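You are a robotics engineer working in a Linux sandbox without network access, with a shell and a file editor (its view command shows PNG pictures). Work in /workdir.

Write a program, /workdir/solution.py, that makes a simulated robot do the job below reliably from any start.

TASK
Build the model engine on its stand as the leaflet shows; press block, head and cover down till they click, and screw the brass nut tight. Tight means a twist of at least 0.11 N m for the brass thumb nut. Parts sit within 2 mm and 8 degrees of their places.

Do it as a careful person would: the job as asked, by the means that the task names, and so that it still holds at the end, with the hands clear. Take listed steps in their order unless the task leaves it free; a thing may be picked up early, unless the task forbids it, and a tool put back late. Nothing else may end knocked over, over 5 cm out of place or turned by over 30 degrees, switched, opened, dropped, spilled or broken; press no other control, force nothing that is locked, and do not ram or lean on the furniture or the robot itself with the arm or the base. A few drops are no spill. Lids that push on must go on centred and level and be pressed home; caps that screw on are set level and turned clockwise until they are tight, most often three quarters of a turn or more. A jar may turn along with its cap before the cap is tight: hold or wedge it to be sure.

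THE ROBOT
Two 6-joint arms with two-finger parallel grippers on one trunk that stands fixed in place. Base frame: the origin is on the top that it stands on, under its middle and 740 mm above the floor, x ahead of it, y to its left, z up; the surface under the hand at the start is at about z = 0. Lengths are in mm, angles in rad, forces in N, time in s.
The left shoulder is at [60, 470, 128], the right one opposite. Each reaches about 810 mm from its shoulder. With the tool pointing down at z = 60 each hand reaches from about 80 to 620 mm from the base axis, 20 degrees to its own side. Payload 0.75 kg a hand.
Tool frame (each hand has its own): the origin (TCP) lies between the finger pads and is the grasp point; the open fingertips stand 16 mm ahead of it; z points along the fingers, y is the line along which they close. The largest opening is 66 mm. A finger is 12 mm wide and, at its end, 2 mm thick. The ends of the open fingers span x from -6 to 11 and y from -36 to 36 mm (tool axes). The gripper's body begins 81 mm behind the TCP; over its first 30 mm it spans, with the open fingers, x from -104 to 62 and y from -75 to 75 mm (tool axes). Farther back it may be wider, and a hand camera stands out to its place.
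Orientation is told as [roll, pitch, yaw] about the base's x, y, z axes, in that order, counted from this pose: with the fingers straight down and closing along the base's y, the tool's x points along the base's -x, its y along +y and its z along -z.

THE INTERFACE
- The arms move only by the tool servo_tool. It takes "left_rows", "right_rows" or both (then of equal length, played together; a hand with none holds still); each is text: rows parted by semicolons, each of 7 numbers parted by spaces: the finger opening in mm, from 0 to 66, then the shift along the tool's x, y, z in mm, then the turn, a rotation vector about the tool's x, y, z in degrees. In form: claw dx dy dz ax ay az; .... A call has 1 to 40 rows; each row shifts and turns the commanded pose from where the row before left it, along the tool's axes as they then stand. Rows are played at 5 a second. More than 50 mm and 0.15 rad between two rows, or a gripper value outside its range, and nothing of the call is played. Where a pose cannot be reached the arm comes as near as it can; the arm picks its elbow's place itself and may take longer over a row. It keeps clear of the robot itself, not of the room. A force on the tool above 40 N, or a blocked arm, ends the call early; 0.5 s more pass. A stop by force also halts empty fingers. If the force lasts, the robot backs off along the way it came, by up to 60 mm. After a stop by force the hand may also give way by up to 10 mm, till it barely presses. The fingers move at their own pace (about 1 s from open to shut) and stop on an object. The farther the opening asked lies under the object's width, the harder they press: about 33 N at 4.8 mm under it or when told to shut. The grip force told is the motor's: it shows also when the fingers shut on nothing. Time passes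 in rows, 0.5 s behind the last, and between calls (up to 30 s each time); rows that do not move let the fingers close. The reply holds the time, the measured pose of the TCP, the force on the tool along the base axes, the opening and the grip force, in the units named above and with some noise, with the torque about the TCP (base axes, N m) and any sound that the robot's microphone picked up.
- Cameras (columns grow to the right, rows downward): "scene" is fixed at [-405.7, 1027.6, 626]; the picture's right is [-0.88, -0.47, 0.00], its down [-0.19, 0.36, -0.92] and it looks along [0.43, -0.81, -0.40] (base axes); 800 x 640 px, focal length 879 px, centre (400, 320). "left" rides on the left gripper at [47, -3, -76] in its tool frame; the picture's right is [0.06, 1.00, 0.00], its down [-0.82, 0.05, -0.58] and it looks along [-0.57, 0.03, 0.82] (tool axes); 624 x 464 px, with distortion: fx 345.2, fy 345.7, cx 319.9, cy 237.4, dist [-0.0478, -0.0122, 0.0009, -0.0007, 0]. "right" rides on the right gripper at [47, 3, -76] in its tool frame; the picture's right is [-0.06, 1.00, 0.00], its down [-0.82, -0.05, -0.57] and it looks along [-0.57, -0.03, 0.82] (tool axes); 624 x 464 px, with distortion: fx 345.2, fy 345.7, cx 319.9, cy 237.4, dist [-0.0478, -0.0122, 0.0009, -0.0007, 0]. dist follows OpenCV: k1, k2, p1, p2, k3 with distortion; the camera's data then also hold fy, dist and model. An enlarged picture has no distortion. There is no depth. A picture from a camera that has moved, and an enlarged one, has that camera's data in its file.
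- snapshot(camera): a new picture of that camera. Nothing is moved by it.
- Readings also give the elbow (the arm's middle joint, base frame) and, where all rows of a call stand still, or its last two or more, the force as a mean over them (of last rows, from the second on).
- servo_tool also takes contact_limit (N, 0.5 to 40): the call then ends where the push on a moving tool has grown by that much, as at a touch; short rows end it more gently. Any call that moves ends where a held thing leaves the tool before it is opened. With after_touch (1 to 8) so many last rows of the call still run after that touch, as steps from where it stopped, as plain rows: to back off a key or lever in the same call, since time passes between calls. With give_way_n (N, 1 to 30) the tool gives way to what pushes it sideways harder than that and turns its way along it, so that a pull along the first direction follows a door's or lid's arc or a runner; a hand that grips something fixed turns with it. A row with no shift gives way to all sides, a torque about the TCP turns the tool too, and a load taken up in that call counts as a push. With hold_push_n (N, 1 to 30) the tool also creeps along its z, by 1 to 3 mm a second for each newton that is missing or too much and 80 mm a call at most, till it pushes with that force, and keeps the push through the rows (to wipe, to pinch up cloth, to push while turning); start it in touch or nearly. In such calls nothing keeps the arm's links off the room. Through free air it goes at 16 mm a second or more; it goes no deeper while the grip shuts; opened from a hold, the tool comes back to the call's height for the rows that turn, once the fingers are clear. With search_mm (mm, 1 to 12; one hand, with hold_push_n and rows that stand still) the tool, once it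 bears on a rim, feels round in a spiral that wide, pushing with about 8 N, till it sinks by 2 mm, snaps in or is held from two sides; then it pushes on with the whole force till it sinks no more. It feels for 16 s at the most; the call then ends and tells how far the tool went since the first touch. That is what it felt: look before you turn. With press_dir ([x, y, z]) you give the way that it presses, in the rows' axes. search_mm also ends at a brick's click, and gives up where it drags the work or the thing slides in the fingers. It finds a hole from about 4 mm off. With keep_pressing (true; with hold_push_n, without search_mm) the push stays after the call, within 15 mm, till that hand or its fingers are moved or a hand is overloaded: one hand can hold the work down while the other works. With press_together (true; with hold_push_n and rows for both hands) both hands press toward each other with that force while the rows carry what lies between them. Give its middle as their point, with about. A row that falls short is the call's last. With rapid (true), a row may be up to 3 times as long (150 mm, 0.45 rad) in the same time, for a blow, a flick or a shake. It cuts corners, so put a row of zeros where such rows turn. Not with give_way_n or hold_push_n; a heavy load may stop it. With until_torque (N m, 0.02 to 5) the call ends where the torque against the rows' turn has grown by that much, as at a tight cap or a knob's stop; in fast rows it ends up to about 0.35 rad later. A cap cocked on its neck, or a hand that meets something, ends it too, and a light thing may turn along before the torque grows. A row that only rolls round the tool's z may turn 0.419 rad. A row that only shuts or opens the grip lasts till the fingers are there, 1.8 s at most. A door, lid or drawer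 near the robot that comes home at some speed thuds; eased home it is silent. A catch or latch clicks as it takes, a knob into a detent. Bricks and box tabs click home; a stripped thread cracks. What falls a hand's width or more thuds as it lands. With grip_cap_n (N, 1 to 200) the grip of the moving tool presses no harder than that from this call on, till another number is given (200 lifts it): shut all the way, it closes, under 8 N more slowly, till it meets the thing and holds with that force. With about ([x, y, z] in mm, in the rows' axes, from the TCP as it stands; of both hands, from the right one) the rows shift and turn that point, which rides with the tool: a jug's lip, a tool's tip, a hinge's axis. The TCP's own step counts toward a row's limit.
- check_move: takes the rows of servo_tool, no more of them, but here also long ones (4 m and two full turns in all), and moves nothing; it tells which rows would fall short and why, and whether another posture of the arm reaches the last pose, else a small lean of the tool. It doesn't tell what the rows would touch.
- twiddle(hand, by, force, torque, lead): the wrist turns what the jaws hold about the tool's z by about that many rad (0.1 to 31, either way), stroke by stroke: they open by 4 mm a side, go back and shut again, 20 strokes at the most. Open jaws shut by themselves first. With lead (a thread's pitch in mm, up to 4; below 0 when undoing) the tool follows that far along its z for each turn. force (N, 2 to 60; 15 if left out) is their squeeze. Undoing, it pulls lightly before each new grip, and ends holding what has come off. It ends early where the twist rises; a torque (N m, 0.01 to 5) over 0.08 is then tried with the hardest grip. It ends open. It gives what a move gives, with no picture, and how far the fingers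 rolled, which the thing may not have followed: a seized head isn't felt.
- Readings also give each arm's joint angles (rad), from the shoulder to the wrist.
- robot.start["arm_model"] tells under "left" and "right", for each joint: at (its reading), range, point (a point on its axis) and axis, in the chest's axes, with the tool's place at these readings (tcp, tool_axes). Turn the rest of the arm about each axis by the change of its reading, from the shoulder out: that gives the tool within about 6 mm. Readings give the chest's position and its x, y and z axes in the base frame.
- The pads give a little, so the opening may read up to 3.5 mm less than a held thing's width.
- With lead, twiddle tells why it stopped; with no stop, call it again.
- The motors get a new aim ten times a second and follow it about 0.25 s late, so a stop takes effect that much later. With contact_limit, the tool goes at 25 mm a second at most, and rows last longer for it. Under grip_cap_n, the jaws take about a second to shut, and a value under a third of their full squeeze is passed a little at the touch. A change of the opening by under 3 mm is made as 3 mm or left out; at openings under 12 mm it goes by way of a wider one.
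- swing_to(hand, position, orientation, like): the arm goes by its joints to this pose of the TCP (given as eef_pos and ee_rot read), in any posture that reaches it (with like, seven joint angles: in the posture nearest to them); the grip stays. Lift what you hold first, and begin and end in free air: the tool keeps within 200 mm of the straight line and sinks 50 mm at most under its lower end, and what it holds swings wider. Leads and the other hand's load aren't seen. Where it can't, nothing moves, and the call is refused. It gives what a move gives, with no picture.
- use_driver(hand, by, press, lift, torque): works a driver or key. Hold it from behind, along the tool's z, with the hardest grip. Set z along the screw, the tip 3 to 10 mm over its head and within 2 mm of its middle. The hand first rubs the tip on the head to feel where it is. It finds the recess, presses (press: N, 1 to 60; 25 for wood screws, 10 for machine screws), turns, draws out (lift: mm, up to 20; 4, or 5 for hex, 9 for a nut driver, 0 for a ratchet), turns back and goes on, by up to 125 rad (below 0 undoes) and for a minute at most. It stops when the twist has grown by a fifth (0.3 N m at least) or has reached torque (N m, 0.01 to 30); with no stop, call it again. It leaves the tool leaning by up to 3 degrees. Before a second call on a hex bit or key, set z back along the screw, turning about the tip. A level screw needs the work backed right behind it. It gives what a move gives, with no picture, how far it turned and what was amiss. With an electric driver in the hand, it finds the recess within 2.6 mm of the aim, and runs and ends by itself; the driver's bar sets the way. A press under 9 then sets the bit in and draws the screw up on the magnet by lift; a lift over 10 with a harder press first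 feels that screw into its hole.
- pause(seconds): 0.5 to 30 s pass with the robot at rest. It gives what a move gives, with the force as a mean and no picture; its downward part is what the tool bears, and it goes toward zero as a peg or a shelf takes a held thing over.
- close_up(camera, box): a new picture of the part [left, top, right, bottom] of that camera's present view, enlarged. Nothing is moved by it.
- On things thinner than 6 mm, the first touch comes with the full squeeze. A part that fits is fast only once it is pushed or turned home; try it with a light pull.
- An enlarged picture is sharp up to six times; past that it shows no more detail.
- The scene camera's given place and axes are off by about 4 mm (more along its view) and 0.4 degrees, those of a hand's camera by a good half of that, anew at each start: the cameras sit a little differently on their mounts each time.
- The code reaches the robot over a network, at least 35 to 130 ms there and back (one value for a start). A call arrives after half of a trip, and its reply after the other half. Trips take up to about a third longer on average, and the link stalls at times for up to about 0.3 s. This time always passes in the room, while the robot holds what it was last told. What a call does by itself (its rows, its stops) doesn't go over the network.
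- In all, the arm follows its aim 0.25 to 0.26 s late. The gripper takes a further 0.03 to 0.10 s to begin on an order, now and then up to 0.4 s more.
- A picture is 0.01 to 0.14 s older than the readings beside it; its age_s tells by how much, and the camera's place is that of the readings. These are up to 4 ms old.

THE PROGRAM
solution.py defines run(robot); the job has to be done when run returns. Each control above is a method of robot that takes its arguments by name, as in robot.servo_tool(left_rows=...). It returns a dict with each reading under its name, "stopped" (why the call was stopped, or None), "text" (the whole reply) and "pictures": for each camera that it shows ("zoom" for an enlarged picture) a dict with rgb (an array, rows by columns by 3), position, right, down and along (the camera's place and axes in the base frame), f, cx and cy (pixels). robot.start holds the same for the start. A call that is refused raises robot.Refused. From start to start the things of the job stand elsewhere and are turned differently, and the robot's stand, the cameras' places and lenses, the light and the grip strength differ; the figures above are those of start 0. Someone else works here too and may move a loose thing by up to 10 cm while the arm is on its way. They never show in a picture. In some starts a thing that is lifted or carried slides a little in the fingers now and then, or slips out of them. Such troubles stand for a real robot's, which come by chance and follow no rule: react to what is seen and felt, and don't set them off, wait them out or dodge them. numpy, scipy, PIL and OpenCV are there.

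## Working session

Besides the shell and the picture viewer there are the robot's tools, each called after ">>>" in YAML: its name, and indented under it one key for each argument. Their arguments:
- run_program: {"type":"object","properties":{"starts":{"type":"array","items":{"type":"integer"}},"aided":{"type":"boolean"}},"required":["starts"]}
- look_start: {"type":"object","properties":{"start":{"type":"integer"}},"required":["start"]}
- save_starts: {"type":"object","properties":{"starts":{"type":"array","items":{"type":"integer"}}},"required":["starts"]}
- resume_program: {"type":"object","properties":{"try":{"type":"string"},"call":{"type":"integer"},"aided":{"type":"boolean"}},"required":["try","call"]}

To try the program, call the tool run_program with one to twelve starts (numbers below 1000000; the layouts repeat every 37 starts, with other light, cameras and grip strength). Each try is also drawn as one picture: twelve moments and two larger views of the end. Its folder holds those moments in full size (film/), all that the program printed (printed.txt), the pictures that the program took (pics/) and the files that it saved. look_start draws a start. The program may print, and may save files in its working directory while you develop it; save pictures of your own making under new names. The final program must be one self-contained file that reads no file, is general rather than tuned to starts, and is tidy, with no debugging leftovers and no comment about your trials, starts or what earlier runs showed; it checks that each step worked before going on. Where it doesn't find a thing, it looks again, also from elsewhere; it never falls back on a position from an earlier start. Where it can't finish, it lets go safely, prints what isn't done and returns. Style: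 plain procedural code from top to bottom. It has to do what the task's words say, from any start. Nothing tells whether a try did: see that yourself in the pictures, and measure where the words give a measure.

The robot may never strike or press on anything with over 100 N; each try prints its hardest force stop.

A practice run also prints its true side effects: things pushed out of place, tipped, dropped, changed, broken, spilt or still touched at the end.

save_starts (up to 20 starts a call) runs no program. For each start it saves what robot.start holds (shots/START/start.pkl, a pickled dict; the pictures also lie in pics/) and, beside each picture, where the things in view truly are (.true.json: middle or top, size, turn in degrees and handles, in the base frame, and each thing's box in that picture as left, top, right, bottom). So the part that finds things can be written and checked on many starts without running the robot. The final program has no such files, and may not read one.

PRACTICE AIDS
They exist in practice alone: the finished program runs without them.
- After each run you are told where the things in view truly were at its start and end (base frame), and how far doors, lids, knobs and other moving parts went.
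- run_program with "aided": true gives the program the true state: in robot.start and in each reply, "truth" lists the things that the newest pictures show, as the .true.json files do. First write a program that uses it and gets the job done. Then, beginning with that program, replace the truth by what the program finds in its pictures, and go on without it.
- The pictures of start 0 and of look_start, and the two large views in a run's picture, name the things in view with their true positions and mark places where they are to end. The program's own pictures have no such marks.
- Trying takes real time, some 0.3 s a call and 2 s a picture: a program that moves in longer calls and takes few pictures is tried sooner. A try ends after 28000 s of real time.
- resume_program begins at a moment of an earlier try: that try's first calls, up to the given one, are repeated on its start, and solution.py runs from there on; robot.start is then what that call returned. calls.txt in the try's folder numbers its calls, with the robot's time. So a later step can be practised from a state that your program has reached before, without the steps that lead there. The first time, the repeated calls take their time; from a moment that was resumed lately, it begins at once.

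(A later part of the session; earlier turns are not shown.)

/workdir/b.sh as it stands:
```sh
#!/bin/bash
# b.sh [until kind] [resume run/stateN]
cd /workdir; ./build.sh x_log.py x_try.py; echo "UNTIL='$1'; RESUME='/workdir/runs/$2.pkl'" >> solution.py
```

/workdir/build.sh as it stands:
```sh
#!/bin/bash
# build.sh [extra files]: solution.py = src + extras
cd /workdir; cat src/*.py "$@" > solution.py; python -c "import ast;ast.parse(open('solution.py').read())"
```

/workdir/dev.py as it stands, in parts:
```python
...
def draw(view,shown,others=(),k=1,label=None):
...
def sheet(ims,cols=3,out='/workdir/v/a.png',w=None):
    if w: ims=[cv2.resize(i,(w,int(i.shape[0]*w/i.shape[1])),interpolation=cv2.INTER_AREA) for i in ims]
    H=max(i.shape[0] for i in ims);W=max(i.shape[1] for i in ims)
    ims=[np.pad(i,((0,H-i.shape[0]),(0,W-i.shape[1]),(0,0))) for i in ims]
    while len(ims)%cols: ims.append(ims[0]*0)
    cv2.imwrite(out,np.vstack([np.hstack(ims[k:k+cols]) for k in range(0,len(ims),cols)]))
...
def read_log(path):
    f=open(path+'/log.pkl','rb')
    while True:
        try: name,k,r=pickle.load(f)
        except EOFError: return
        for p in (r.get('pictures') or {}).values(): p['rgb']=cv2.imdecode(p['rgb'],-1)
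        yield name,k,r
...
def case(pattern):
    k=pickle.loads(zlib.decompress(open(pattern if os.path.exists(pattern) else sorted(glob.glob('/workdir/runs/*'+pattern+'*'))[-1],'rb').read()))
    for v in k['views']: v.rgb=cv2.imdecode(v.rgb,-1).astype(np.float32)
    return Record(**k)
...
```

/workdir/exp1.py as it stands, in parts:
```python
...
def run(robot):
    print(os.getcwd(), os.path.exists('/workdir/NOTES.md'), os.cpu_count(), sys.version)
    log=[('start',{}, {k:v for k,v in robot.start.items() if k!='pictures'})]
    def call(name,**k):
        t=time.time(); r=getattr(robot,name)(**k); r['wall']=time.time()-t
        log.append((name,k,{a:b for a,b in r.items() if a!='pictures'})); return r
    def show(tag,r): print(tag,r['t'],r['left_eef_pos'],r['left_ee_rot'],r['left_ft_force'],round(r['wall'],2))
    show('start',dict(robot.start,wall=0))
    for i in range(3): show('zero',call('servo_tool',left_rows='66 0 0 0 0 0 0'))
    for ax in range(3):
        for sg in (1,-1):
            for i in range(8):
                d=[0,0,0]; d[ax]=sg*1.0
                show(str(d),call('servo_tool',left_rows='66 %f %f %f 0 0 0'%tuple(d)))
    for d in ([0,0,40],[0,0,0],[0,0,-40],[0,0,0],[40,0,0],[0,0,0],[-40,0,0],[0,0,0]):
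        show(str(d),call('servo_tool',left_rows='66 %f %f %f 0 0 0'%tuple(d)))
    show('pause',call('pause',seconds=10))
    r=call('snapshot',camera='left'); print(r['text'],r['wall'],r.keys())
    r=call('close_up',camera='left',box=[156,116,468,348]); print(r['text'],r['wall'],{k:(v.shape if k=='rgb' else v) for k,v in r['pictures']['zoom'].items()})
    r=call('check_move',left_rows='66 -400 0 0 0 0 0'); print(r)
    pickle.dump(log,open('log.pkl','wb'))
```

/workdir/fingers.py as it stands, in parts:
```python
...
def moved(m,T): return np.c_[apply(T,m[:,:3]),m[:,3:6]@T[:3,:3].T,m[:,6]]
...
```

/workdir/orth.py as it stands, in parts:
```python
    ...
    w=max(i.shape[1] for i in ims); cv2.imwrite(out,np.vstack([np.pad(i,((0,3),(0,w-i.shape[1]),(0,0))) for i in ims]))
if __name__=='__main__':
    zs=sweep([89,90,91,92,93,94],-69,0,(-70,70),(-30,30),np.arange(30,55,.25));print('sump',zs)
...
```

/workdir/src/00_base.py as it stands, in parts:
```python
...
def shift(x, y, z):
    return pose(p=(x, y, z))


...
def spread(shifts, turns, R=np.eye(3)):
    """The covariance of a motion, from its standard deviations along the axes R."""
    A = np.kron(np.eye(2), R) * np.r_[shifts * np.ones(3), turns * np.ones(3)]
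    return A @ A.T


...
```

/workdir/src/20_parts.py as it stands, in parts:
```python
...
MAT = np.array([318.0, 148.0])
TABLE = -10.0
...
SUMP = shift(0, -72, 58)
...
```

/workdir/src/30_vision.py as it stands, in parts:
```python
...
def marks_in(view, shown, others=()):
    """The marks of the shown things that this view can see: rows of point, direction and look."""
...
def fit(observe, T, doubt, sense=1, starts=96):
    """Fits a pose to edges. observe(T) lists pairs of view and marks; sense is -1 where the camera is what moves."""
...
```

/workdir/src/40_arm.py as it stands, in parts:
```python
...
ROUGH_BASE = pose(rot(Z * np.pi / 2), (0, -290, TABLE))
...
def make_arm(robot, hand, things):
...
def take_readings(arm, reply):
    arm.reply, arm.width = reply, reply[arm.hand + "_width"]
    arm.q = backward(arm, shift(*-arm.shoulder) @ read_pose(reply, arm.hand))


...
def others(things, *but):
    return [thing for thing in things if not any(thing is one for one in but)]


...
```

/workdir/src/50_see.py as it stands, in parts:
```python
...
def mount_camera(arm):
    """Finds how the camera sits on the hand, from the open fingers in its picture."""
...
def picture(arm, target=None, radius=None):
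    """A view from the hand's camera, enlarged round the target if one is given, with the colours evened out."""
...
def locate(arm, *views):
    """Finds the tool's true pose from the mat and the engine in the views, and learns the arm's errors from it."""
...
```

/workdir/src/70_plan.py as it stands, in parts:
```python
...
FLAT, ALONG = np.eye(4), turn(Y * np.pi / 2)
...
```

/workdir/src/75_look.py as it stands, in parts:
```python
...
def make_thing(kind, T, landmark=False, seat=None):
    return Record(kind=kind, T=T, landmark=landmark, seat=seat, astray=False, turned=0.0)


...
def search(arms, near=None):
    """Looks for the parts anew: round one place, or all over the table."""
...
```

```bash
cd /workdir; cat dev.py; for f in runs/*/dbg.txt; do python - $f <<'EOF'
import sys,re
seen=set()
for l in open(sys.argv[1]):
    m=re.search(r'locate (\w+) (\w+) [\d.]+ \d+ (\w+) \[(.*?)\]',l)
    if not m: continue
    o=[float(x) for x in m[4].split()]
    if m[1] in seen and m[2]=='True' and max(map(abs,o[:2]))>11: print(sys.argv[1],l.strip())
    if m[2]=='True': seen.add(m[1])
EOF
done | cut -c1-170 | tail -40; ls runs/*/c00[0-4]?_stock.pkl | wc -l
```

```text
import pickle,sys,json,time,re,glob,os
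for f in sorted(glob.glob('/workdir/src/*.py')): exec(compile(open(f).read(),f,'exec'))
np.set_printoptions(precision=2,suppress=True,linewidth=200)
def draw(view,shown,others=(),k=1,label=None):
    im=np.clip(view.rgb,0,255).astype(np.uint8)[:,:,::-1].copy()
    if k!=1: im=cv2.resize(im,None,fx=k,fy=k,interpolation=cv2.INTER_CUBIC)
    if len(shown):
      m=marks_in(view,shown,others)
      for a,b,l in zip(project(view,m[:,:3]),project(view,m[:,:3]+m[:,3:6]),m[:,6]):
        d=unit(b-a)*1.5;a=(a+.5)*k-.5
        cv2.line(im,tuple(((a-d)*16).astype(int).tolist()),tuple(((a+d)*16).astype(int).tolist()),[(255,0,255),(255,255,0),(0,0,255)][int(l)],1,cv2.LINE_AA,4)
    if label: cv2.putText(im,label,(3,14),0,.5,(0,0,0),3);cv2.putText(im,label,(3,14),0,.5,(255,255,255),1)
    return im
def sheet(ims,cols=3,out='/workdir/v/a.png',w=None):
    if w: ims=[cv2.resize(i,(w,int(i.shape[0]*w/i.shape[1])),interpolation=cv2.INTER_AREA) for i in ims]
    H=max(i.shape[0] for i in ims);W=max(i.shape[1] for i in ims)
    ims=[np.pad(i,((0,H-i.shape[0]),(0,W-i.shape[1]),(0,0))) for i in ims]
    while len(ims)%cols: ims.append(ims[0]*0)
    cv2.imwrite(out,np.vstack([np.hstack(ims[k:k+cols]) for k in range(0,len(ims),cols)]))
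def load(path):
    d=pickle.load(open(path,'rb'))
    for v in d['views']:
        v.rgb=cv2.imdecode(v.rgb,-1).astype(np.float32); v.free=v.free.astype(np.float32); colour_view(v)
    return d
MR=np.repeat([1,1000],3); QUIET=[False]; DBG=[]
def dbg(*a):
    DBG.append(a)
    if not QUIET[0]: print(*a)
def read_log(path):
    f=open(path+'/log.pkl','rb')
    while True:
        try: name,k,r=pickle.load(f)
        except EOFError: return
        for p in (r.get('pictures') or {}).values(): p['rgb']=cv2.imdecode(p['rgb'],-1)
        yield name,k,r
def fixed_things(): return [Record(kind='room',T=np.eye(4),landmark=False),Record(kind='robot',T=ROUGH_BASE,landmark=False),Record(kind='leaflet',T=shift(0,175,TABLE),landmark=False),
      Record(kind='mat',T=np.eye(4),landmark=True),Record(kind='plinth',T=SUMP,landmark=True,seat=FLAT),Record(kind='sump',T=SUMP,landmark=True,seat=FLAT)]
def replay(path):
    log=read_log(path); rb=Record(start=next(log)[2]); rb.snapshot=lambda camera:rb.pic
    things=fixed_things(); A={h:make_arm(rb,h,things) for h in('left','right')}; views=[]; truth={}
    for name,k,r in log:
        for t in r.get('truth',[]):
            if not any(n==t['name'] and norm(np.subtract(c,t['centre']))<4 for n,c in truth): truth[(t['name'],tuple(t['centre']))]=t
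        if name=='servo_tool':
            for a in A.values(): take_readings(a,r)
        if name=='snapshot':
            rb.pic=r; a=A[k['camera']]
            if not hasattr(a,'eye'): mount_camera(a); continue
            v=picture(a)
            if locate(a,v): views.append(v)
    return list(A.values()),things,views,list(truth.values())
def cached(i):
    V,T,B=pickle.load(open(f'/workdir/cache/{i}.pkl','rb'))
    for v in V: v.screens=[]; v.rgb=v.rgb.astype(np.float32); v.free=v.free.astype(np.float32); colour_view(v)
    things=fixed_things(); things[1].T=B
    return V,T,things
def layouts(): return sorted(int(os.path.basename(f)[:-4]) for f in glob.glob('/workdir/cache/[0-9]*.pkl'))
def crop(v,c,rad,shown=(),size=120,label=None):
    k=size/2/(rad*v.focal[0]/norm(c-v.T[:3,3]));p=project(v,c);M=np.array([[k,0,size/2-k*p[0]],[0,k,size/2-k*p[1]]])
    w=lambda a:cv2.warpAffine(a,M,(size,size),flags=cv2.INTER_LINEAR)
    return draw(Record(screens=[],T=v.T,rgb=w(v.rgb),free=w(v.free),mat=w(v.mat),lens=v.lens,focal=v.focal*k,centre=v.centre*k+M[:,2]),shown,label=label)
def seeing(V,c,things=()): return sorted([v for v in V if sample(v.free,project(v,c[None]+np.r_[np.eye(3),-np.eye(3)]*10)).min()>.9 and not hidden(c[None],v.T[:3,3],things)[0]],key=lambda v:norm(v.T[:3,3]-c))
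PAL=np.array([(255,0,255),(0,130,0),(130,170,200),(40,60,110),(255,0,0),(0,0,255),(0,120,255),(0,255,255),(0,150,150),(255,255,255),(0,0,0)],np.uint8)
def joint_log(path,hand):
    log=read_log(path); rb=Record(start=next(log)[2]); a=make_arm(rb,hand,[]); C=forward(a,a.q); out=[]
    for n,(name,k,r) in enumerate(log,1):
        if hand+'_eef_pos' not in r: continue
        take_readings(a,r)
        if hand+'_rows' in k:
            for row in k[hand+'_rows'].split(';'):
                x=np.array(row.split(),float); C=C@pose(rot(np.radians(x[4:].round(2))),x[1:4].round(1))
            if r['stopped']: C=forward(a,a.q)
            out.append(Record(n=n,t=r['t'],q=a.q,aim=backward(a,C),rows=k[hand+'_rows'].count(';')+1,F=np.array(r[hand+'_ft_force']),M=np.array(r[hand+'_torque']),r=r))
    return a,out
def top_map(things,label='',k=.5):
    im=np.full((int(620*k),int(1000*k),3),200,np.uint8); px=lambda P:((np.asarray(P)[...,:2]*[1,-1]+[500,280])*k).astype(int)
    cv2.rectangle(im,tuple(px(-MAT).tolist()),tuple(px(MAT).tolist()),(90,130,90),-1)
    P=np.vstack([np.c_[apply(t.T,SHAPES[t.kind].skin[:,:3]),SHAPES[t.kind].skin[:,7]] for t in things if t.kind!='room'])
    for p in P[np.argsort(P[:,2])]: cv2.circle(im,tuple(px(p).tolist()),2 if p[3]in(0,2,4,5) else 1,[(150,150,150),*PAL[1:].tolist(),(230,230,230)][int(p[3])],-1)
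    for t in things:
        if t.kind=='block': cv2.arrowedLine(im,tuple(px(point(t.T,(0,0,33))).tolist()),tuple(px(point(t.T,(0,0,110))).tolist()),(0,0,255),2)
    cv2.putText(im,label,(3,20),0,.7,(0,0,0),2); return im
def things_of(i): return pickle.load(open(f'/workdir/cache/things{i}.pkl','rb'))
import zlib
def case(pattern):
    k=pickle.loads(zlib.decompress(open(pattern if os.path.exists(pattern) else sorted(glob.glob('/workdir/runs/*'+pattern+'*'))[-1],'rb').read()))
    for v in k['views']: v.rgb=cv2.imdecode(v.rgb,-1).astype(np.float32)
    return Record(**k)
def show(*a): pass
runs/011_start0/dbg.txt [20 26] locate right True 0.70 947 True [-10.08 -20.35  -0.6   59.87 -26.68   7.47] 6.5 1
runs/011_start0/dbg.txt [26 33] locate right True 0.53 530 True [  5.7   28.42   8.54  32.85 -60.51  -2.8 ] 7.2 1
runs/012_start10/dbg.txt [7 9] locate left True 0.64 1182 True [ 12.52  -4.55  -4.4  -54.81  25.61  -6.97] 2.2 1
runs/020_start4/dbg.txt [12 19] locate right True 0.64 1187 True [ 12.51  -9.7   -2.25 -11.4    1.34  -2.01] 1.7 1
runs/046_start8/dbg.txt [24 38] locate left True 0.47 208 True [ -0.34 -11.83   1.46  -2.84   6.81  -6.47] 2.0 6
runs/053_start19/dbg.txt [12 18] locate right True 0.71 1387 True [-11.82  -0.21  -1.26 -23.39  47.21  -0.1 ] 1.9 1
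runs/055_start29/dbg.txt [12 17] locate right True 0.68 1030 True [  6.25 -13.19  -0.32  -5.15  13.     0.64] 1.6 1
runs/056_start31/dbg.txt [12 21] locate right True 0.65 1191 True [  1.53 -11.66  -2.73  19.76  62.27  13.37] 2.3 1
runs/060_start66/dbg.txt [12 17] locate right True 0.67 980 True [ 10.28 -12.44   0.32 -21.15  -6.65   0.19] 1.7 1
runs/060_start78/dbg.txt [12 20] locate right True 0.70 1187 True [  0.06 -13.37   0.79   2.4   17.31   4.05] 4.4 1
runs/066_start214/dbg.txt [12 18] locate right True 0.66 1011 True [ 16.66 -19.75  -0.21  -8.8    5.26   3.85] 1.9 1
63
```

```bash
cd /workdir && cat > cell1.py <<'EOF'
exec(open('dev.py').read())
def rep(path,upto=34):
    log=read_log(path); rb=Record(start=next(log)[2]); rb.snapshot=lambda camera:rb.pic
    things=[make_thing("robot", ROUGH_BASE), make_thing("leaflet", shift(0, 175, TABLE)), make_thing("room", FLAT),
              make_thing("mat", FLAT, True), make_thing("plinth", SUMP, True, FLAT), make_thing("sump", SUMP, True, FLAT)]
    A={h:make_arm(rb,h,things) for h in('left','right')}; A['left'].other,A['right'].other=A['right'],A['left']; views=[]
    for n,(name,k,r) in enumerate(log,1):
        if n>upto or name=='close_up': break
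        if name=='servo_tool':
            for a in A.values(): take_readings(a,r)
        if name=='snapshot':
            rb.pic=r; a=A[k['camera']]
            if not hasattr(a,'eye'): mount_camera(a); continue
            v=picture(a); v.hand=a.hand; v.q=a.q; v.guess=v.T
            v.good=locate(a,v); views.append(v)
    return A,things,views
def cells(v,things,r=1):
    fixed=[t for t in things if t.landmark]; loose=others(things,*fixed)
    obs=lambda T:[(moved(v,T),marks_in(moved(v,T),fixed,loose))]
    return np.array([fit(obs,shift(*MAT/(16,7.5)*c,0)@v.T,spread(1,0.003),-1,0).support for c in itertools.product(range(-r,r+1),repeat=2)])
if __name__=='__main__':
    A,things,views=rep('runs/066_start214')
    for v in views: t=time.time(); c=cells(v,things); print(v.hand,(c-c[4]).astype(int),'%.2f'%(time.time()-t))
    sheet([draw(v,things[3:]) for v in views[2:6]],2)
EOF
python cell1.py
```

```text
Traceback (most recent call last):
  File "/workdir/cell1.py", line 22, in <module>
    A,things,views=rep('runs/066_start214')
                   ~~~^^^^^^^^^^^^^^^^^^^^^
  File "/workdir/cell1.py", line 3, in rep
    log=read_log(path); rb=Record(start=next(log)[2]); rb.snapshot=lambda camera:rb.pic
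                                        ~~~~^^^^^
  File "<string>", line 30, in read_log
FileNotFoundError: [Errno 2] No such file or directory: 'runs/066_start214/log.pkl'
```

View /workdir/v/a.png

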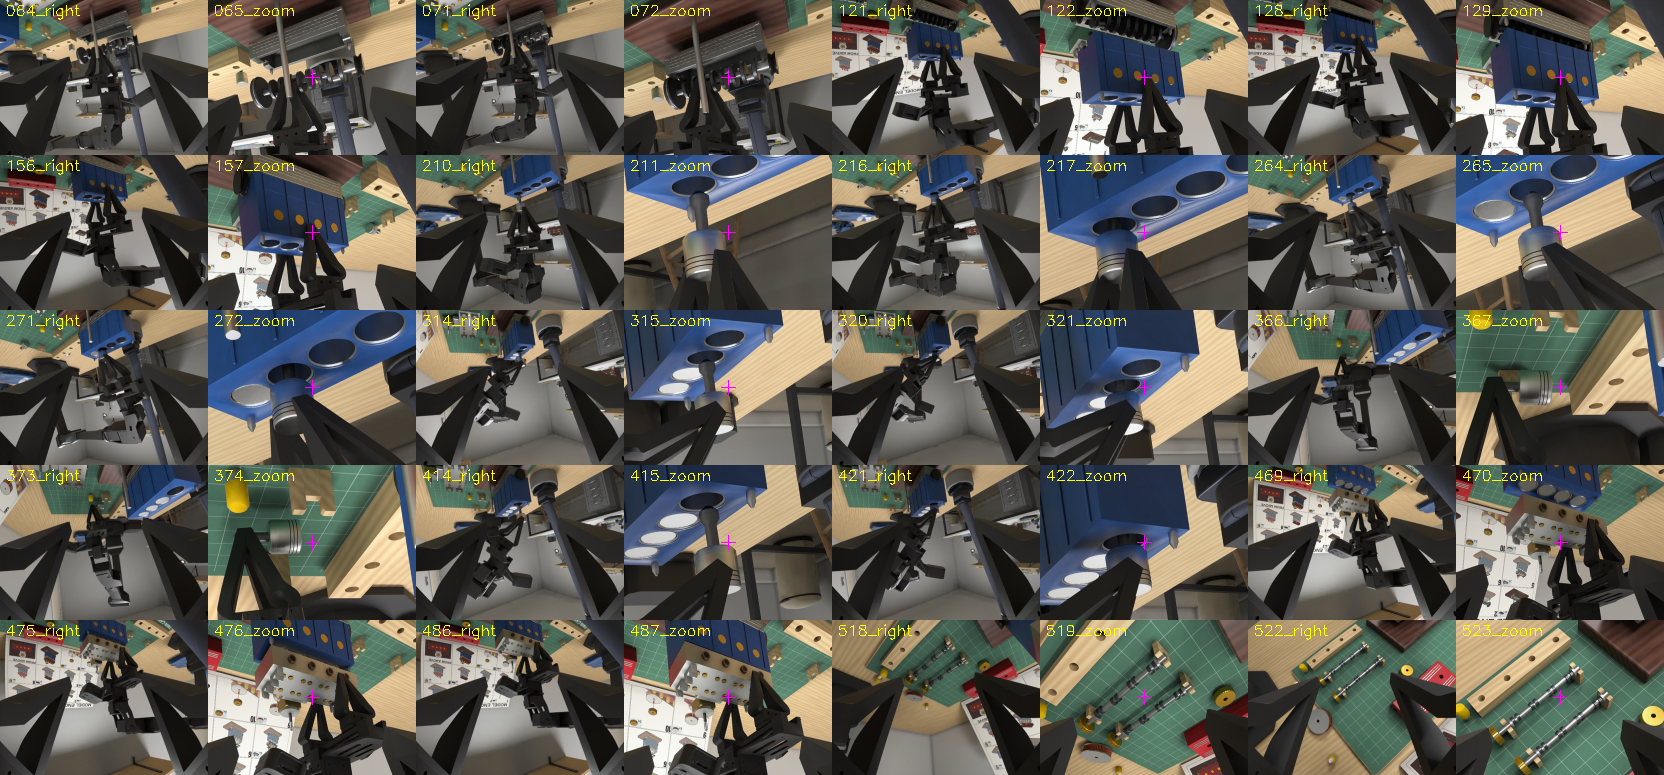

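```bash
cd /workdir && ls -la runs/*/log.pkl | awk '{print $5, $9}' | tr '\n' ' '; cat > cell2.py <<'EOF'
exec(open('cell1.py').read().split("if __name__")[0])
k=case('runs/066_start214/c0033_stock.pkl')
for v in k.views:
    t=time.time(); c=cells(v,k.things); print(v.T[:3,3],int(c[4]),(c-c[4]).astype(int),'%.2f'%(time.time()-t))
sheet([draw(v,k.things[3:]) for v in k.views[2:6]],2)
EOF
python cell2.py
```

```text
8490877 runs/011_start0/log.pkl 5973053 runs/011_start1/log.pkl 7842890 runs/011_start2/log.pkl 6611603 runs/011_start3/log.pkl 6773375 runs/011_start4/log.pkl 8709193 runs/011_start5/log.pkl 8586517 runs/012_start10/log.pkl 8333703 runs/012_start11/log.pkl 7713456 runs/012_start12/log.pkl 8766906 runs/012_start14/log.pkl 8809208 runs/012_start17/log.pkl 9109814 runs/012_start28/log.pkl 9183751 runs/012_start30/log.pkl 8861976 runs/012_start34/log.pkl 8115111 runs/012_start6/log.pkl 8775142 runs/012_start7/log.pkl 6850590 runs/012_start8/log.pkl 8582436 runs/012_start9/log.pkl 36292520 runs/013_start10/log.pkl 21613302 runs/014_start10/log.pkl 24202294 runs/014_start7/log.pkl 39401584 runs/015_start10/log.pkl 32099241 runs/015_start3/log.pkl 35696578 runs/015_start7/log.pkl 10783800 runs/017_start0/log.pkl 10692838 runs/017_start3/log.pkl 28507785 runs/018_start0/log.pkl 34177854 runs/018_start3/log.pkl 15900711 runs/022_start10/log.pkl 23390928 runs/023_start10/log.pkl 8069241 runs/024_start10/log.pkl 35317403 runs/025_start10/log.pkl 8284026 runs/026_start10/log.pkl 5904738 runs/027_start10/log.pkl 5830279 runs/028_start10/log.pkl 6124436 runs/029_start10/log.pkl 8529624 runs/030_start10/log.pkl 8851979 runs/031_start10/log.pkl 8985166 runs/032_start10/log.pkl 19538627 runs/034_start10/log.pkl 5840742 runs/035_start10/log.pkl 8866638 runs/036_start10/log.pkl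 17345809 runs/042_start10/log.pkl 38453044 runs/044_start0/log.pkl 11124702 runs/062_start8/log.pkl [-210.23   -5.    399.58] 1363 [-575 -222 -583 -504    0 -515 -603 -304 -648] 0.11
[-294.66  109.77  390.56] 1340 [-585 -235 -559 -459    0 -465 -615 -311 -619] 0.11
[212.78  45.04 395.58] 832 [-308 -104 -299 -286    0 -272 -366 -173 -351] 0.07
[ -39.18 -169.4   394.37] 1014 [-567 -262 -469 -498    0 -383 -585 -280 -480] 0.09
[ 40.81  21.72 340.45] 1092 [-460 -193 -412 -404    0 -359 -514 -230 -443] 0.09
[150.8   72.1  347.15] 745 [-284 -106 -313 -261    0 -269 -327 -171 -345] 0.07
[303.79 -32.7  333.89] 1406 [-665 -288 -652 -599    0 -567 -658 -257 -622] 0.12
[ 161.47 -225.7   325.47] 1159 [-612 -295 -536 -522    0 -455 -582 -248 -511] 0.11
[ 252.97 -253.27  323.71] 1074 [-564 -263 -422 -516    0 -400 -564 -227 -458] 0.10
[-320.59   -9.9   337.8 ] 875 [-286 -139 -364 -185    0 -289 -257 -135 -333] 0.08
[-215.05  -91.63  338.99] 1338 [-704 -234 -615 -665    0 -588 -755 -287 -660] 0.11
[-413.1    84.11  303.41] 1106 [-549 -225 -503 -437    0 -430 -531 -259 -534] 0.10
[-440.33  158.52  313.68] 1064 [-523 -197 -471 -415    0 -396 -556 -266 -526] 0.10
[-112.05   74.49  311.33] 725 [-327 -126 -294 -278    0 -248 -351 -165 -317] 0.08
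```

View /workdir/v/a.png

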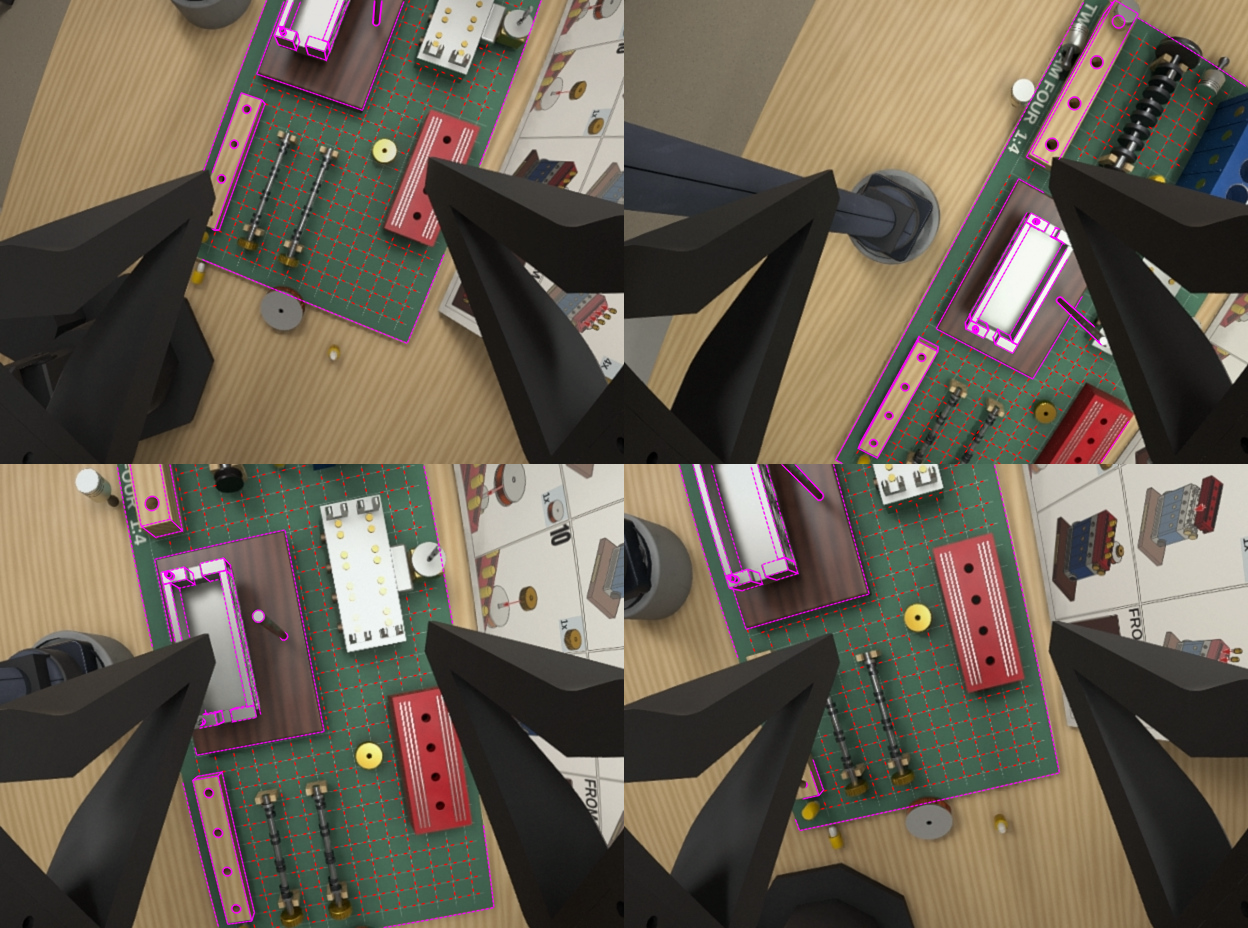

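```bash
cd /workdir && ./b.sh crank && tail -1 solution.py
```

```text
UNTIL='crank'; RESUME='/workdir/runs/.pkl'
```

>>> run_program:
  starts: [214,66,78,29,31,19,8,4]
  aided: true

```text
start 214: the program ran to its end; ended at 83 s after 34 calls; force stops 0; side effects: none; picture: runs/067_start214/film.png
truly, at the start (base frame, mm): crankshaft middle [185.0, 223.0, 34.0], turned -90.0 degrees; piston middle [112.0, 290.0, 36.0], turned -90.0 degrees; piston middle [84.0, 248.0, 22.0], turned -171.0 degrees; piston middle [238.0, 306.0, 22.0], turned -5.0 degrees; piston middle [59.0, 177.0, 23.0], turned 118.0 degrees; camshaft middle [158.0, -208.0, 25.0], turned -90.0 degrees; camshaft middle [208.0, -208.0, 25.0], turned -90.0 degrees; spark plug boot middle [233.0, 168.0, 23.0], turned -136.0 degrees; spark plug boot middle [294.0, -356.0, 13.0], turned -60.0 degrees; air cleaner middle [220.0, -329.0, 13.0], turned -82.0 degrees; cylinder block middle [290.0, 223.0, 48.0], turned -90.0 degrees; cylinder head middle [311.0, 45.0, 39.0], turned -90.0 degrees; cam cover middle [320.0, -135.0, 24.0], turned -90.0 degrees; brass thumb nut middle [264.0, -122.0, 17.0], turned 177.0 degrees; engine leaflet middle [489.0, -58.0, 133.0], turned -92.0 degrees; engine project board middle [220.0, 5.0, 20.0], turned -90.0 degrees
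truly, at the end (base frame, mm): crankshaft middle [185.0, 223.0, 34.0], turned -90.0 degrees; piston middle [112.0, 290.0, 36.0], turned -90.0 degrees; piston middle [84.0, 248.0, 22.0], turned -171.0 degrees; piston middle [238.0, 306.0, 22.0], turned -5.0 degrees; piston middle [59.0, 177.0, 23.0], turned 118.0 degrees; camshaft middle [158.0, -208.0, 25.0], turned -90.0 degrees; camshaft middle [208.0, -208.0, 25.0], turned -90.0 degrees; spark plug boot middle [233.0, 168.0, 23.0], turned -136.0 degrees; spark plug boot middle [294.0, -356.0, 13.0], turned -60.0 degrees; spark plug boot middle [103.0, -285.0, 23.0], turned -124.0 degrees; spark plug boot middle [108.0, -330.0, 7.0], turned 1.0 degrees; air cleaner middle [220.0, -329.0, 13.0], turned -82.0 degrees; cylinder block middle [290.0, 223.0, 48.0], turned -90.0 degrees; cylinder head middle [311.0, 45.0, 39.0], turned -90.0 degrees; cam cover middle [320.0, -135.0, 24.0], turned -90.0 degrees; brass thumb nut middle [264.0, -122.0, 17.0], turned 177.0 degrees
Not fitted: crank, block, piston, piston, piston, piston, head, cam, cam, cover, boot, boot, boot, boot, cleaner, nut
The nut is not tight.

start 66: the program ran to its end; ended at 77 s after 33 calls; force stops 0; side effects: none; picture: runs/067_start66/film.png
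truly, at the start (base frame, mm): crankshaft middle [185.0, 223.0, 34.0], turned -90.0 degrees; piston middle [112.0, 290.0, 36.0], turned -90.0 degrees; piston middle [84.0, 248.0, 22.0], turned -171.0 degrees; piston middle [238.0, 306.0, 22.0], turned -5.0 degrees; piston middle [59.0, 177.0, 23.0], turned 118.0 degrees; camshaft middle [158.0, -208.0, 25.0], turned -90.0 degrees; camshaft middle [208.0, -208.0, 25.0], turned -90.0 degrees; spark plug boot middle [233.0, 168.0, 23.0], turned -136.0 degrees; spark plug boot middle [294.0, -356.0, 13.0], turned -60.0 degrees; spark plug boot middle [103.0, -285.0, 23.0], turned -124.0 degrees; spark plug boot middle [108.0, -330.0, 7.0], turned 1.0 degrees; air cleaner middle [220.0, -329.0, 13.0], turned -82.0 degrees; cylinder block middle [290.0, 223.0, 48.0], turned -90.0 degrees; cylinder head middle [311.0, 45.0, 39.0], turned -90.0 degrees; cam cover middle [320.0, -135.0, 24.0], turned -90.0 degrees; brass thumb nut middle [264.0, -122.0, 17.0], turned 177.0 degrees
truly, at the end (base frame, mm): crankshaft middle [185.0, 223.0, 34.0], turned -90.0 degrees; piston middle [112.0, 290.0, 36.0], turned -90.0 degrees; piston middle [84.0, 248.0, 22.0], turned -171.0 degrees; piston middle [238.0, 306.0, 22.0], turned -5.0 degrees; piston middle [59.0, 177.0, 23.0], turned 118.0 degrees; camshaft middle [158.0, -208.0, 25.0], turned -90.0 degrees; camshaft middle [208.0, -208.0, 25.0], turned -90.0 degrees; spark plug boot middle [233.0, 168.0, 23.0], turned -136.0 degrees; spark plug boot middle [294.0, -356.0, 13.0], turned -60.0 degrees; spark plug boot middle [103.0, -285.0, 23.0], turned -124.0 degrees; spark plug boot middle [108.0, -330.0, 7.0], turned 1.0 degrees; air cleaner middle [220.0, -329.0, 13.0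], turned -82.0 degrees; cylinder block middle [290.0, 223.0, 48.0], turned -90.0 degrees; cylinder head middle [311.0, 45.0, 39.0], turned -90.0 degrees; cam cover middle [320.0, -135.0, 24.0], turned -90.0 degrees; brass thumb nut middle [264.0, -122.0, 17.0], turned 177.0 degrees
Not fitted: crank, block, piston, piston, piston, piston, head, cam, cam, cover, boot, boot, boot, boot, cleaner, nut
The nut is not tight.

start 78: the program ran to its end; ended at 82 s after 34 calls; force stops 0; side effects: none; picture: runs/067_start78/film.png
truly, at the start (base frame, mm): crankshaft middle [185.0, 223.0, 34.0], turned -90.0 degrees; piston middle [112.0, 290.0, 36.0], turned -90.0 degrees; piston middle [186.0, 410.0, 23.0], turned -125.0 degrees; piston middle [70.0, 319.0, 22.0], turned 81.0 degrees; piston middle [81.0, 160.0, 22.0], turned -10.0 degrees; camshaft middle [158.0, -209.0, 25.0], turned -90.0 degrees; camshaft middle [208.0, -209.0, 25.0], turned -90.0 degrees; spark plug boot middle [109.0, -321.0, 13.0], turned 14.0 degrees; spark plug boot middle [73.0, -113.0, 23.0], turned 96.0 degrees; spark plug boot middle [98.0, -283.0, 23.0], turned 170.0 degrees; spark plug boot middle [102.0, -256.0, 25.0], turned -90.0 degrees; air cleaner middle [330.0, -302.0, 17.0], turned -119.0 degrees; cylinder block middle [299.0, 217.0, 37.0], turned 104.0 degrees; cylinder head middle [311.0, 45.0, 39.0], turned -90.0 degrees; cam cover middle [300.0, -137.0, 24.0], turned -67.0 degrees; brass thumb nut middle [266.0, -326.0, 8.0], turned -83.0 degrees
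truly, at the end (base frame, mm): crankshaft middle [185.0, 223.0, 34.0], turned -90.0 degrees; piston middle [112.0, 290.0, 36.0], turned -90.0 degrees; piston middle [186.0, 410.0, 23.0], turned -125.0 degrees; piston middle [70.0, 319.0, 22.0], turned 81.0 degrees; piston middle [81.0, 160.0, 22.0], turned -10.0 degrees; camshaft middle [158.0, -209.0, 25.0], turned -90.0 degrees; camshaft middle [208.0, -209.0, 25.0], turned -90.0 degrees; spark plug boot middle [109.0, -321.0, 13.0], turned 14.0 degrees; spark plug boot middle [73.0, -113.0, 23.0], turned 96.0 degrees; spark plug boot middle [98.0, -283.0, 23.0], turned 170.0 degrees; spark plug boot middle [102.0, -256.0, 25.0], turned -90.0 degrees; air cleaner middle [330.0, -302.0, 17.0], turned -119.0 degrees; cylinder block middle [299.0, 217.0, 37.0], turned 104.0 degrees; cylinder head middle [311.0, 45.0, 39.0], turned -90.0 degrees; cam cover middle [300.0, -137.0, 24.0], turned -67.0 degrees; brass thumb nut middle [266.0, -326.0, 8.0], turned -83.0 degrees
Not fitted: crank, block, piston, piston, piston, piston, head, cam, cam, cover, boot, boot, boot, boot, cleaner, nut
The nut is not tight.

start 29: the program ran to its end; ended at 83 s after 34 calls; force stops 0; side effects: none; picture: runs/067_start29/film.png
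truly, at the start (base frame, mm): crankshaft middle [185.0, 223.0, 34.0], turned -90.0 degrees; piston middle [112.0, 290.0, 36.0], turned -90.0 degrees; piston middle [84.0, 248.0, 22.0], turned -171.0 degrees; piston middle [238.0, 306.0, 22.0], turned -5.0 degrees; piston middle [59.0, 177.0, 23.0], turned 118.0 degrees; camshaft middle [158.0, -208.0, 25.0], turned -90.0 degrees; camshaft middle [208.0, -208.0, 25.0], turned -90.0 degrees; spark plug boot middle [233.0, 168.0, 23.0], turned -136.0 degrees; spark plug boot middle [294.0, -356.0, 13.0], turned -60.0 degrees; spark plug boot middle [103.0, -285.0, 23.0], turned -124.0 degrees; spark plug boot middle [108.0, -330.0, 7.0], turned 1.0 degrees; air cleaner middle [220.0, -329.0, 13.0], turned -82.0 degrees; cylinder block middle [290.0, 223.0, 48.0], turned -90.0 degrees; cylinder head middle [311.0, 45.0, 39.0], turned -90.0 degrees; cam cover middle [320.0, -135.0, 24.0], turned -90.0 degrees; brass thumb nut middle [264.0, -122.0, 17.0], turned 177.0 degrees
truly, at the end (base frame, mm): crankshaft middle [185.0, 223.0, 34.0], turned -90.0 degrees; piston middle [112.0, 290.0, 36.0], turned -90.0 degrees; piston middle [84.0, 248.0, 22.0], turned -171.0 degrees; piston middle [238.0, 306.0, 22.0], turned -5.0 degrees; piston middle [59.0, 177.0, 23.0], turned 118.0 degrees; camshaft middle [158.0, -208.0, 25.0], turned -90.0 degrees; camshaft middle [208.0, -208.0, 25.0], turned -90.0 degrees; spark plug boot middle [233.0, 168.0, 23.0], turned -136.0 degrees; spark plug boot middle [294.0, -356.0, 13.0], turned -60.0 degrees; spark plug boot middle [103.0, -285.0, 23.0], turned -124.0 degrees; spark plug boot middle [108.0, -330.0, 7.0], turned 1.0 degrees; air cleaner middle [220.0, -329.0, 13.0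], turned -82.0 degrees; cylinder block middle [290.0, 223.0, 48.0], turned -90.0 degrees; cylinder head middle [311.0, 45.0, 39.0], turned -90.0 degrees; cam cover middle [320.0, -135.0, 24.0], turned -90.0 degrees; brass thumb nut middle [264.0, -122.0, 17.0], turned 177.0 degrees
Not fitted: crank, block, piston, piston, piston, piston, head, cam, cam, cover, boot, boot, boot, boot, cleaner, nut
The nut is not tight.

start 31: the program ran to its end; ended at 82 s after 34 calls; force stops 0; side effects: none; picture: runs/067_start31/film.png
truly, at the start (base frame, mm): crankshaft middle [285.0, 223.0, 34.0], turned -90.0 degrees; piston middle [233.0, 322.0, 21.0], turned 67.0 degrees; piston middle [212.0, 242.0, 36.0], turned -90.0 degrees; piston middle [159.0, 156.0, 23.0], turned 164.0 degrees; piston middle [164.0, 116.0, 23.0], turned -82.0 degrees; camshaft middle [258.0, -208.0, 25.0], turned -90.0 degrees; camshaft middle [308.0, -208.0, 25.0], turned -90.0 degrees; spark plug boot middle [236.0, -113.0, 23.0], turned 162.0 degrees; spark plug boot middle [350.0, -66.0, 23.0], turned -124.0 degrees; spark plug boot middle [202.0, -214.0, 25.0], turned -90.0 degrees; spark plug boot middle [236.0, -407.0, 7.0], turned 43.0 degrees; air cleaner middle [479.0, -325.0, 13.0], turned 5.0 degrees; cylinder block middle [390.0, 223.0, 48.0], turned -90.0 degrees; cylinder head middle [411.0, 45.0, 39.0], turned -90.0 degrees; cam cover middle [420.0, -135.0, 24.0], turned -90.0 degrees; brass thumb nut middle [353.0, -131.0, 17.0], turned -39.0 degrees
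truly, at the end (base frame, mm): crankshaft middle [285.0, 223.0, 34.0], turned -90.0 degrees; piston middle [233.0, 322.0, 21.0], turned 67.0 degrees; piston middle [212.0, 242.0, 36.0], turned -90.0 degrees; piston middle [159.0, 156.0, 23.0], turned 164.0 degrees; piston middle [164.0, 116.0, 23.0], turned -82.0 degrees; camshaft middle [258.0, -208.0, 25.0], turned -90.0 degrees; camshaft middle [308.0, -208.0, 25.0], turned -90.0 degrees; spark plug boot middle [236.0, -113.0, 23.0], turned 162.0 degrees; spark plug boot middle [350.0, -66.0, 23.0], turned -124.0 degrees; spark plug boot middle [202.0, -214.0, 25.0], turned -90.0 degrees; spark plug boot middle [236.0, -407.0, 7.0], turned 43.0 degrees; air cleaner middle [479.0, -325.0, 13.0], turned 5.0 degrees; cylinder block middle [390.0, 223.0, 48.0], turned -90.0 degrees; cylinder head middle [411.0, 45.0, 39.0], turned -90.0 degrees; cam cover middle [420.0, -135.0, 24.0], turned -90.0 degrees; brass thumb nut middle [353.0, -131.0, 17.0], turned -39.0 degrees
Not fitted: crank, block, piston, piston, piston, piston, head, cam, cam, cover, boot, boot, boot, boot, cleaner, nut
The nut is not tight.

start 19: the program ran to its end; ended at 82 s after 34 calls; force stops 0; side effects: none; picture: runs/067_start19/film.png
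truly, at the start (base frame, mm): crankshaft middle [285.0, 223.0, 34.0], turned -90.0 degrees; piston middle [212.0, 290.0, 36.0], turned -90.0 degrees; piston middle [212.0, 242.0, 36.0], turned -90.0 degrees; piston middle [171.0, 117.0, 22.0], turned 6.0 degrees; piston middle [172.0, 314.0, 22.0], turned 24.0 degrees; camshaft middle [258.0, -208.0, 25.0], turned -90.0 degrees; camshaft middle [308.0, -208.0, 25.0], turned -90.0 degrees; spark plug boot middle [114.0, -131.0, 7.0], turned 161.0 degrees; spark plug boot middle [270.0, -321.0, 13.0], turned 41.0 degrees; spark plug boot middle [212.0, -288.0, 23.0], turned -94.0 degrees; spark plug boot middle [202.0, -256.0, 25.0], turned -90.0 degrees; air cleaner middle [365.0, -320.0, 16.0], turned -178.0 degrees; cylinder block middle [390.0, 223.0, 48.0], turned -90.0 degrees; cylinder head middle [411.0, 45.0, 39.0], turned -90.0 degrees; cam cover middle [420.0, -135.0, 24.0], turned -90.0 degrees; brass thumb nut middle [362.0, -209.0, 17.0], turned 126.0 degrees
truly, at the end (base frame, mm): crankshaft middle [285.0, 223.0, 34.0], turned -90.0 degrees; piston middle [212.0, 290.0, 36.0], turned -90.0 degrees; piston middle [212.0, 242.0, 36.0], turned -90.0 degrees; piston middle [171.0, 117.0, 22.0], turned 6.0 degrees; piston middle [172.0, 314.0, 22.0], turned 24.0 degrees; camshaft middle [258.0, -208.0, 25.0], turned -90.0 degrees; camshaft middle [308.0, -208.0, 25.0], turned -90.0 degrees; spark plug boot middle [114.0, -131.0, 7.0], turned 161.0 degrees; spark plug boot middle [270.0, -321.0, 13.0], turned 41.0 degrees; spark plug boot middle [212.0, -288.0, 23.0], turned -94.0 degrees; spark plug boot middle [202.0, -256.0, 25.0], turned -90.0 degrees; air cleaner middle [365.0, -320.0, 16.0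], turned -178.0 degrees; cylinder block middle [390.0, 223.0, 48.0], turned -90.0 degrees; cylinder head middle [411.0, 45.0, 39.0], turned -90.0 degrees; cam cover middle [420.0, -135.0, 24.0], turned -90.0 degrees; brass thumb nut middle [362.0, -209.0, 17.0], turned 126.0 degrees
Not fitted: crank, block, piston, piston, piston, piston, head, cam, cam, cover, boot, boot, boot, boot, cleaner, nut
The nut is not tight.

start 8: the program ran to its end; ended at 78 s after 34 calls; force stops 0; side effects: none; picture: runs/067_start8/film.png
truly, at the start (base frame, mm): crankshaft middle [285.0, 223.0, 34.0], turned -90.0 degrees; piston middle [212.0, 290.0, 36.0], turned -90.0 degrees; piston middle [180.0, 249.0, 22.0], turned -23.0 degrees; piston middle [360.0, -53.0, 22.0], turned 178.0 degrees; piston middle [172.0, -135.0, 22.0], turned -2.0 degrees; camshaft middle [258.0, -208.0, 25.0], turned -90.0 degrees; camshaft middle [308.0, -208.0, 25.0], turned -90.0 degrees; spark plug boot middle [352.0, -211.0, 23.0], turned 20.0 degrees; spark plug boot middle [365.0, -98.0, 23.0], turned 131.0 degrees; spark plug boot middle [276.0, -312.0, 23.0], turned 68.0 degrees; spark plug boot middle [226.0, -280.0, 23.0], turned -72.0 degrees; air cleaner middle [454.0, -250.0, 17.0], turned 160.0 degrees; cylinder block middle [390.0, 223.0, 48.0], turned -90.0 degrees; cylinder head middle [411.0, 45.0, 39.0], turned -90.0 degrees; cam cover middle [420.0, -135.0, 24.0], turned -90.0 degrees; brass thumb nut middle [155.0, -240.0, 7.0], turned 169.0 degrees
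truly, at the end (base frame, mm): crankshaft middle [285.0, 223.0, 34.0], turned -90.0 degrees; piston middle [212.0, 290.0, 36.0], turned -90.0 degrees; piston middle [180.0, 249.0, 22.0], turned -23.0 degrees; piston middle [360.0, -53.0, 22.0], turned 178.0 degrees; piston middle [172.0, -135.0, 22.0], turned -2.0 degrees; camshaft middle [258.0, -208.0, 25.0], turned -90.0 degrees; camshaft middle [308.0, -208.0, 25.0], turned -90.0 degrees; spark plug boot middle [352.0, -211.0, 23.0], turned 20.0 degrees; spark plug boot middle [365.0, -98.0, 23.0], turned 131.0 degrees; spark plug boot middle [276.0, -312.0, 23.0], turned 68.0 degrees; spark plug boot middle [226.0, -280.0, 23.0], turned -72.0 degrees; air cleaner middle [454.0, -250.0, 17.0], turned 160.0 degrees; cylinder block middle [390.0, 223.0, 48.0], turned -90.0 degrees; cylinder head middle [411.0, 45.0, 39.0], turned -90.0 degrees; cam cover middle [420.0, -135.0, 24.0], turned -90.0 degrees; brass thumb nut middle [155.0, -240.0, 7.0], turned 169.0 degrees
Not fitted: crank, block, piston, piston, piston, piston, head, cam, cam, cover, boot, boot, boot, boot, cleaner, nut
The nut is not tight.

start 4: the program ran to its end; ended at 80 s after 34 calls; force stops 0; side effects: none; picture: runs/067_start4/film.png
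truly, at the start (base frame, mm): crankshaft middle [185.0, 223.0, 34.0], turned -90.0 degrees; piston middle [112.0, 290.0, 36.0], turned -90.0 degrees; piston middle [70.0, 319.0, 22.0], turned 81.0 degrees; piston middle [81.0, 160.0, 22.0], turned -10.0 degrees; camshaft middle [158.0, -209.0, 25.0], turned -90.0 degrees; camshaft middle [208.0, -209.0, 25.0], turned -90.0 degrees; spark plug boot middle [109.0, -321.0, 13.0], turned 14.0 degrees; air cleaner middle [330.0, -302.0, 17.0], turned -119.0 degrees; cylinder block middle [299.0, 217.0, 37.0], turned 104.0 degrees; cylinder head middle [311.0, 45.0, 39.0], turned -90.0 degrees; cam cover middle [300.0, -137.0, 24.0], turned -67.0 degrees; brass thumb nut middle [266.0, -326.0, 8.0], turned -83.0 degrees; engine leaflet middle [492.0, -12.0, 133.0], turned -91.0 degrees; engine project board middle [220.0, 5.0, 20.0], turned -90.0 degrees; engine stand middle [163.0, 5.0, 76.0], turned -90.0 degrees
truly, at the end (base frame, mm): crankshaft middle [185.0, 223.0, 34.0], turned -90.0 degrees; piston middle [112.0, 290.0, 36.0], turned -90.0 degrees; piston middle [70.0, 319.0, 22.0], turned 81.0 degrees; piston middle [81.0, 160.0, 22.0], turned -10.0 degrees; camshaft middle [158.0, -209.0, 25.0], turned -90.0 degrees; camshaft middle [208.0, -209.0, 25.0], turned -90.0 degrees; spark plug boot middle [109.0, -321.0, 13.0], turned 14.0 degrees; spark plug boot middle [73.0, -113.0, 23.0], turned 96.0 degrees; spark plug boot middle [98.0, -283.0, 23.0], turned 170.0 degrees; spark plug boot middle [102.0, -256.0, 25.0], turned -90.0 degrees; air cleaner middle [330.0, -302.0, 17.0], turned -119.0 degrees; cylinder block middle [299.0, 217.0, 37.0], turned 104.0 degrees; cylinder head middle [311.0,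 45.0, 39.0], turned -90.0 degrees; cam cover middle [300.0, -137.0, 24.0], turned -67.0 degrees; brass thumb nut middle [266.0, -326.0, 8.0], turned -83.0 degrees; engine leaflet middle [492.0, -12.0, 133.0], turned -91.0 degrees
Not fitted: crank, block, piston, piston, piston, piston, head, cam, cam, cover, boot, boot, boot, boot, cleaner, nut
The nut is not tight.
```

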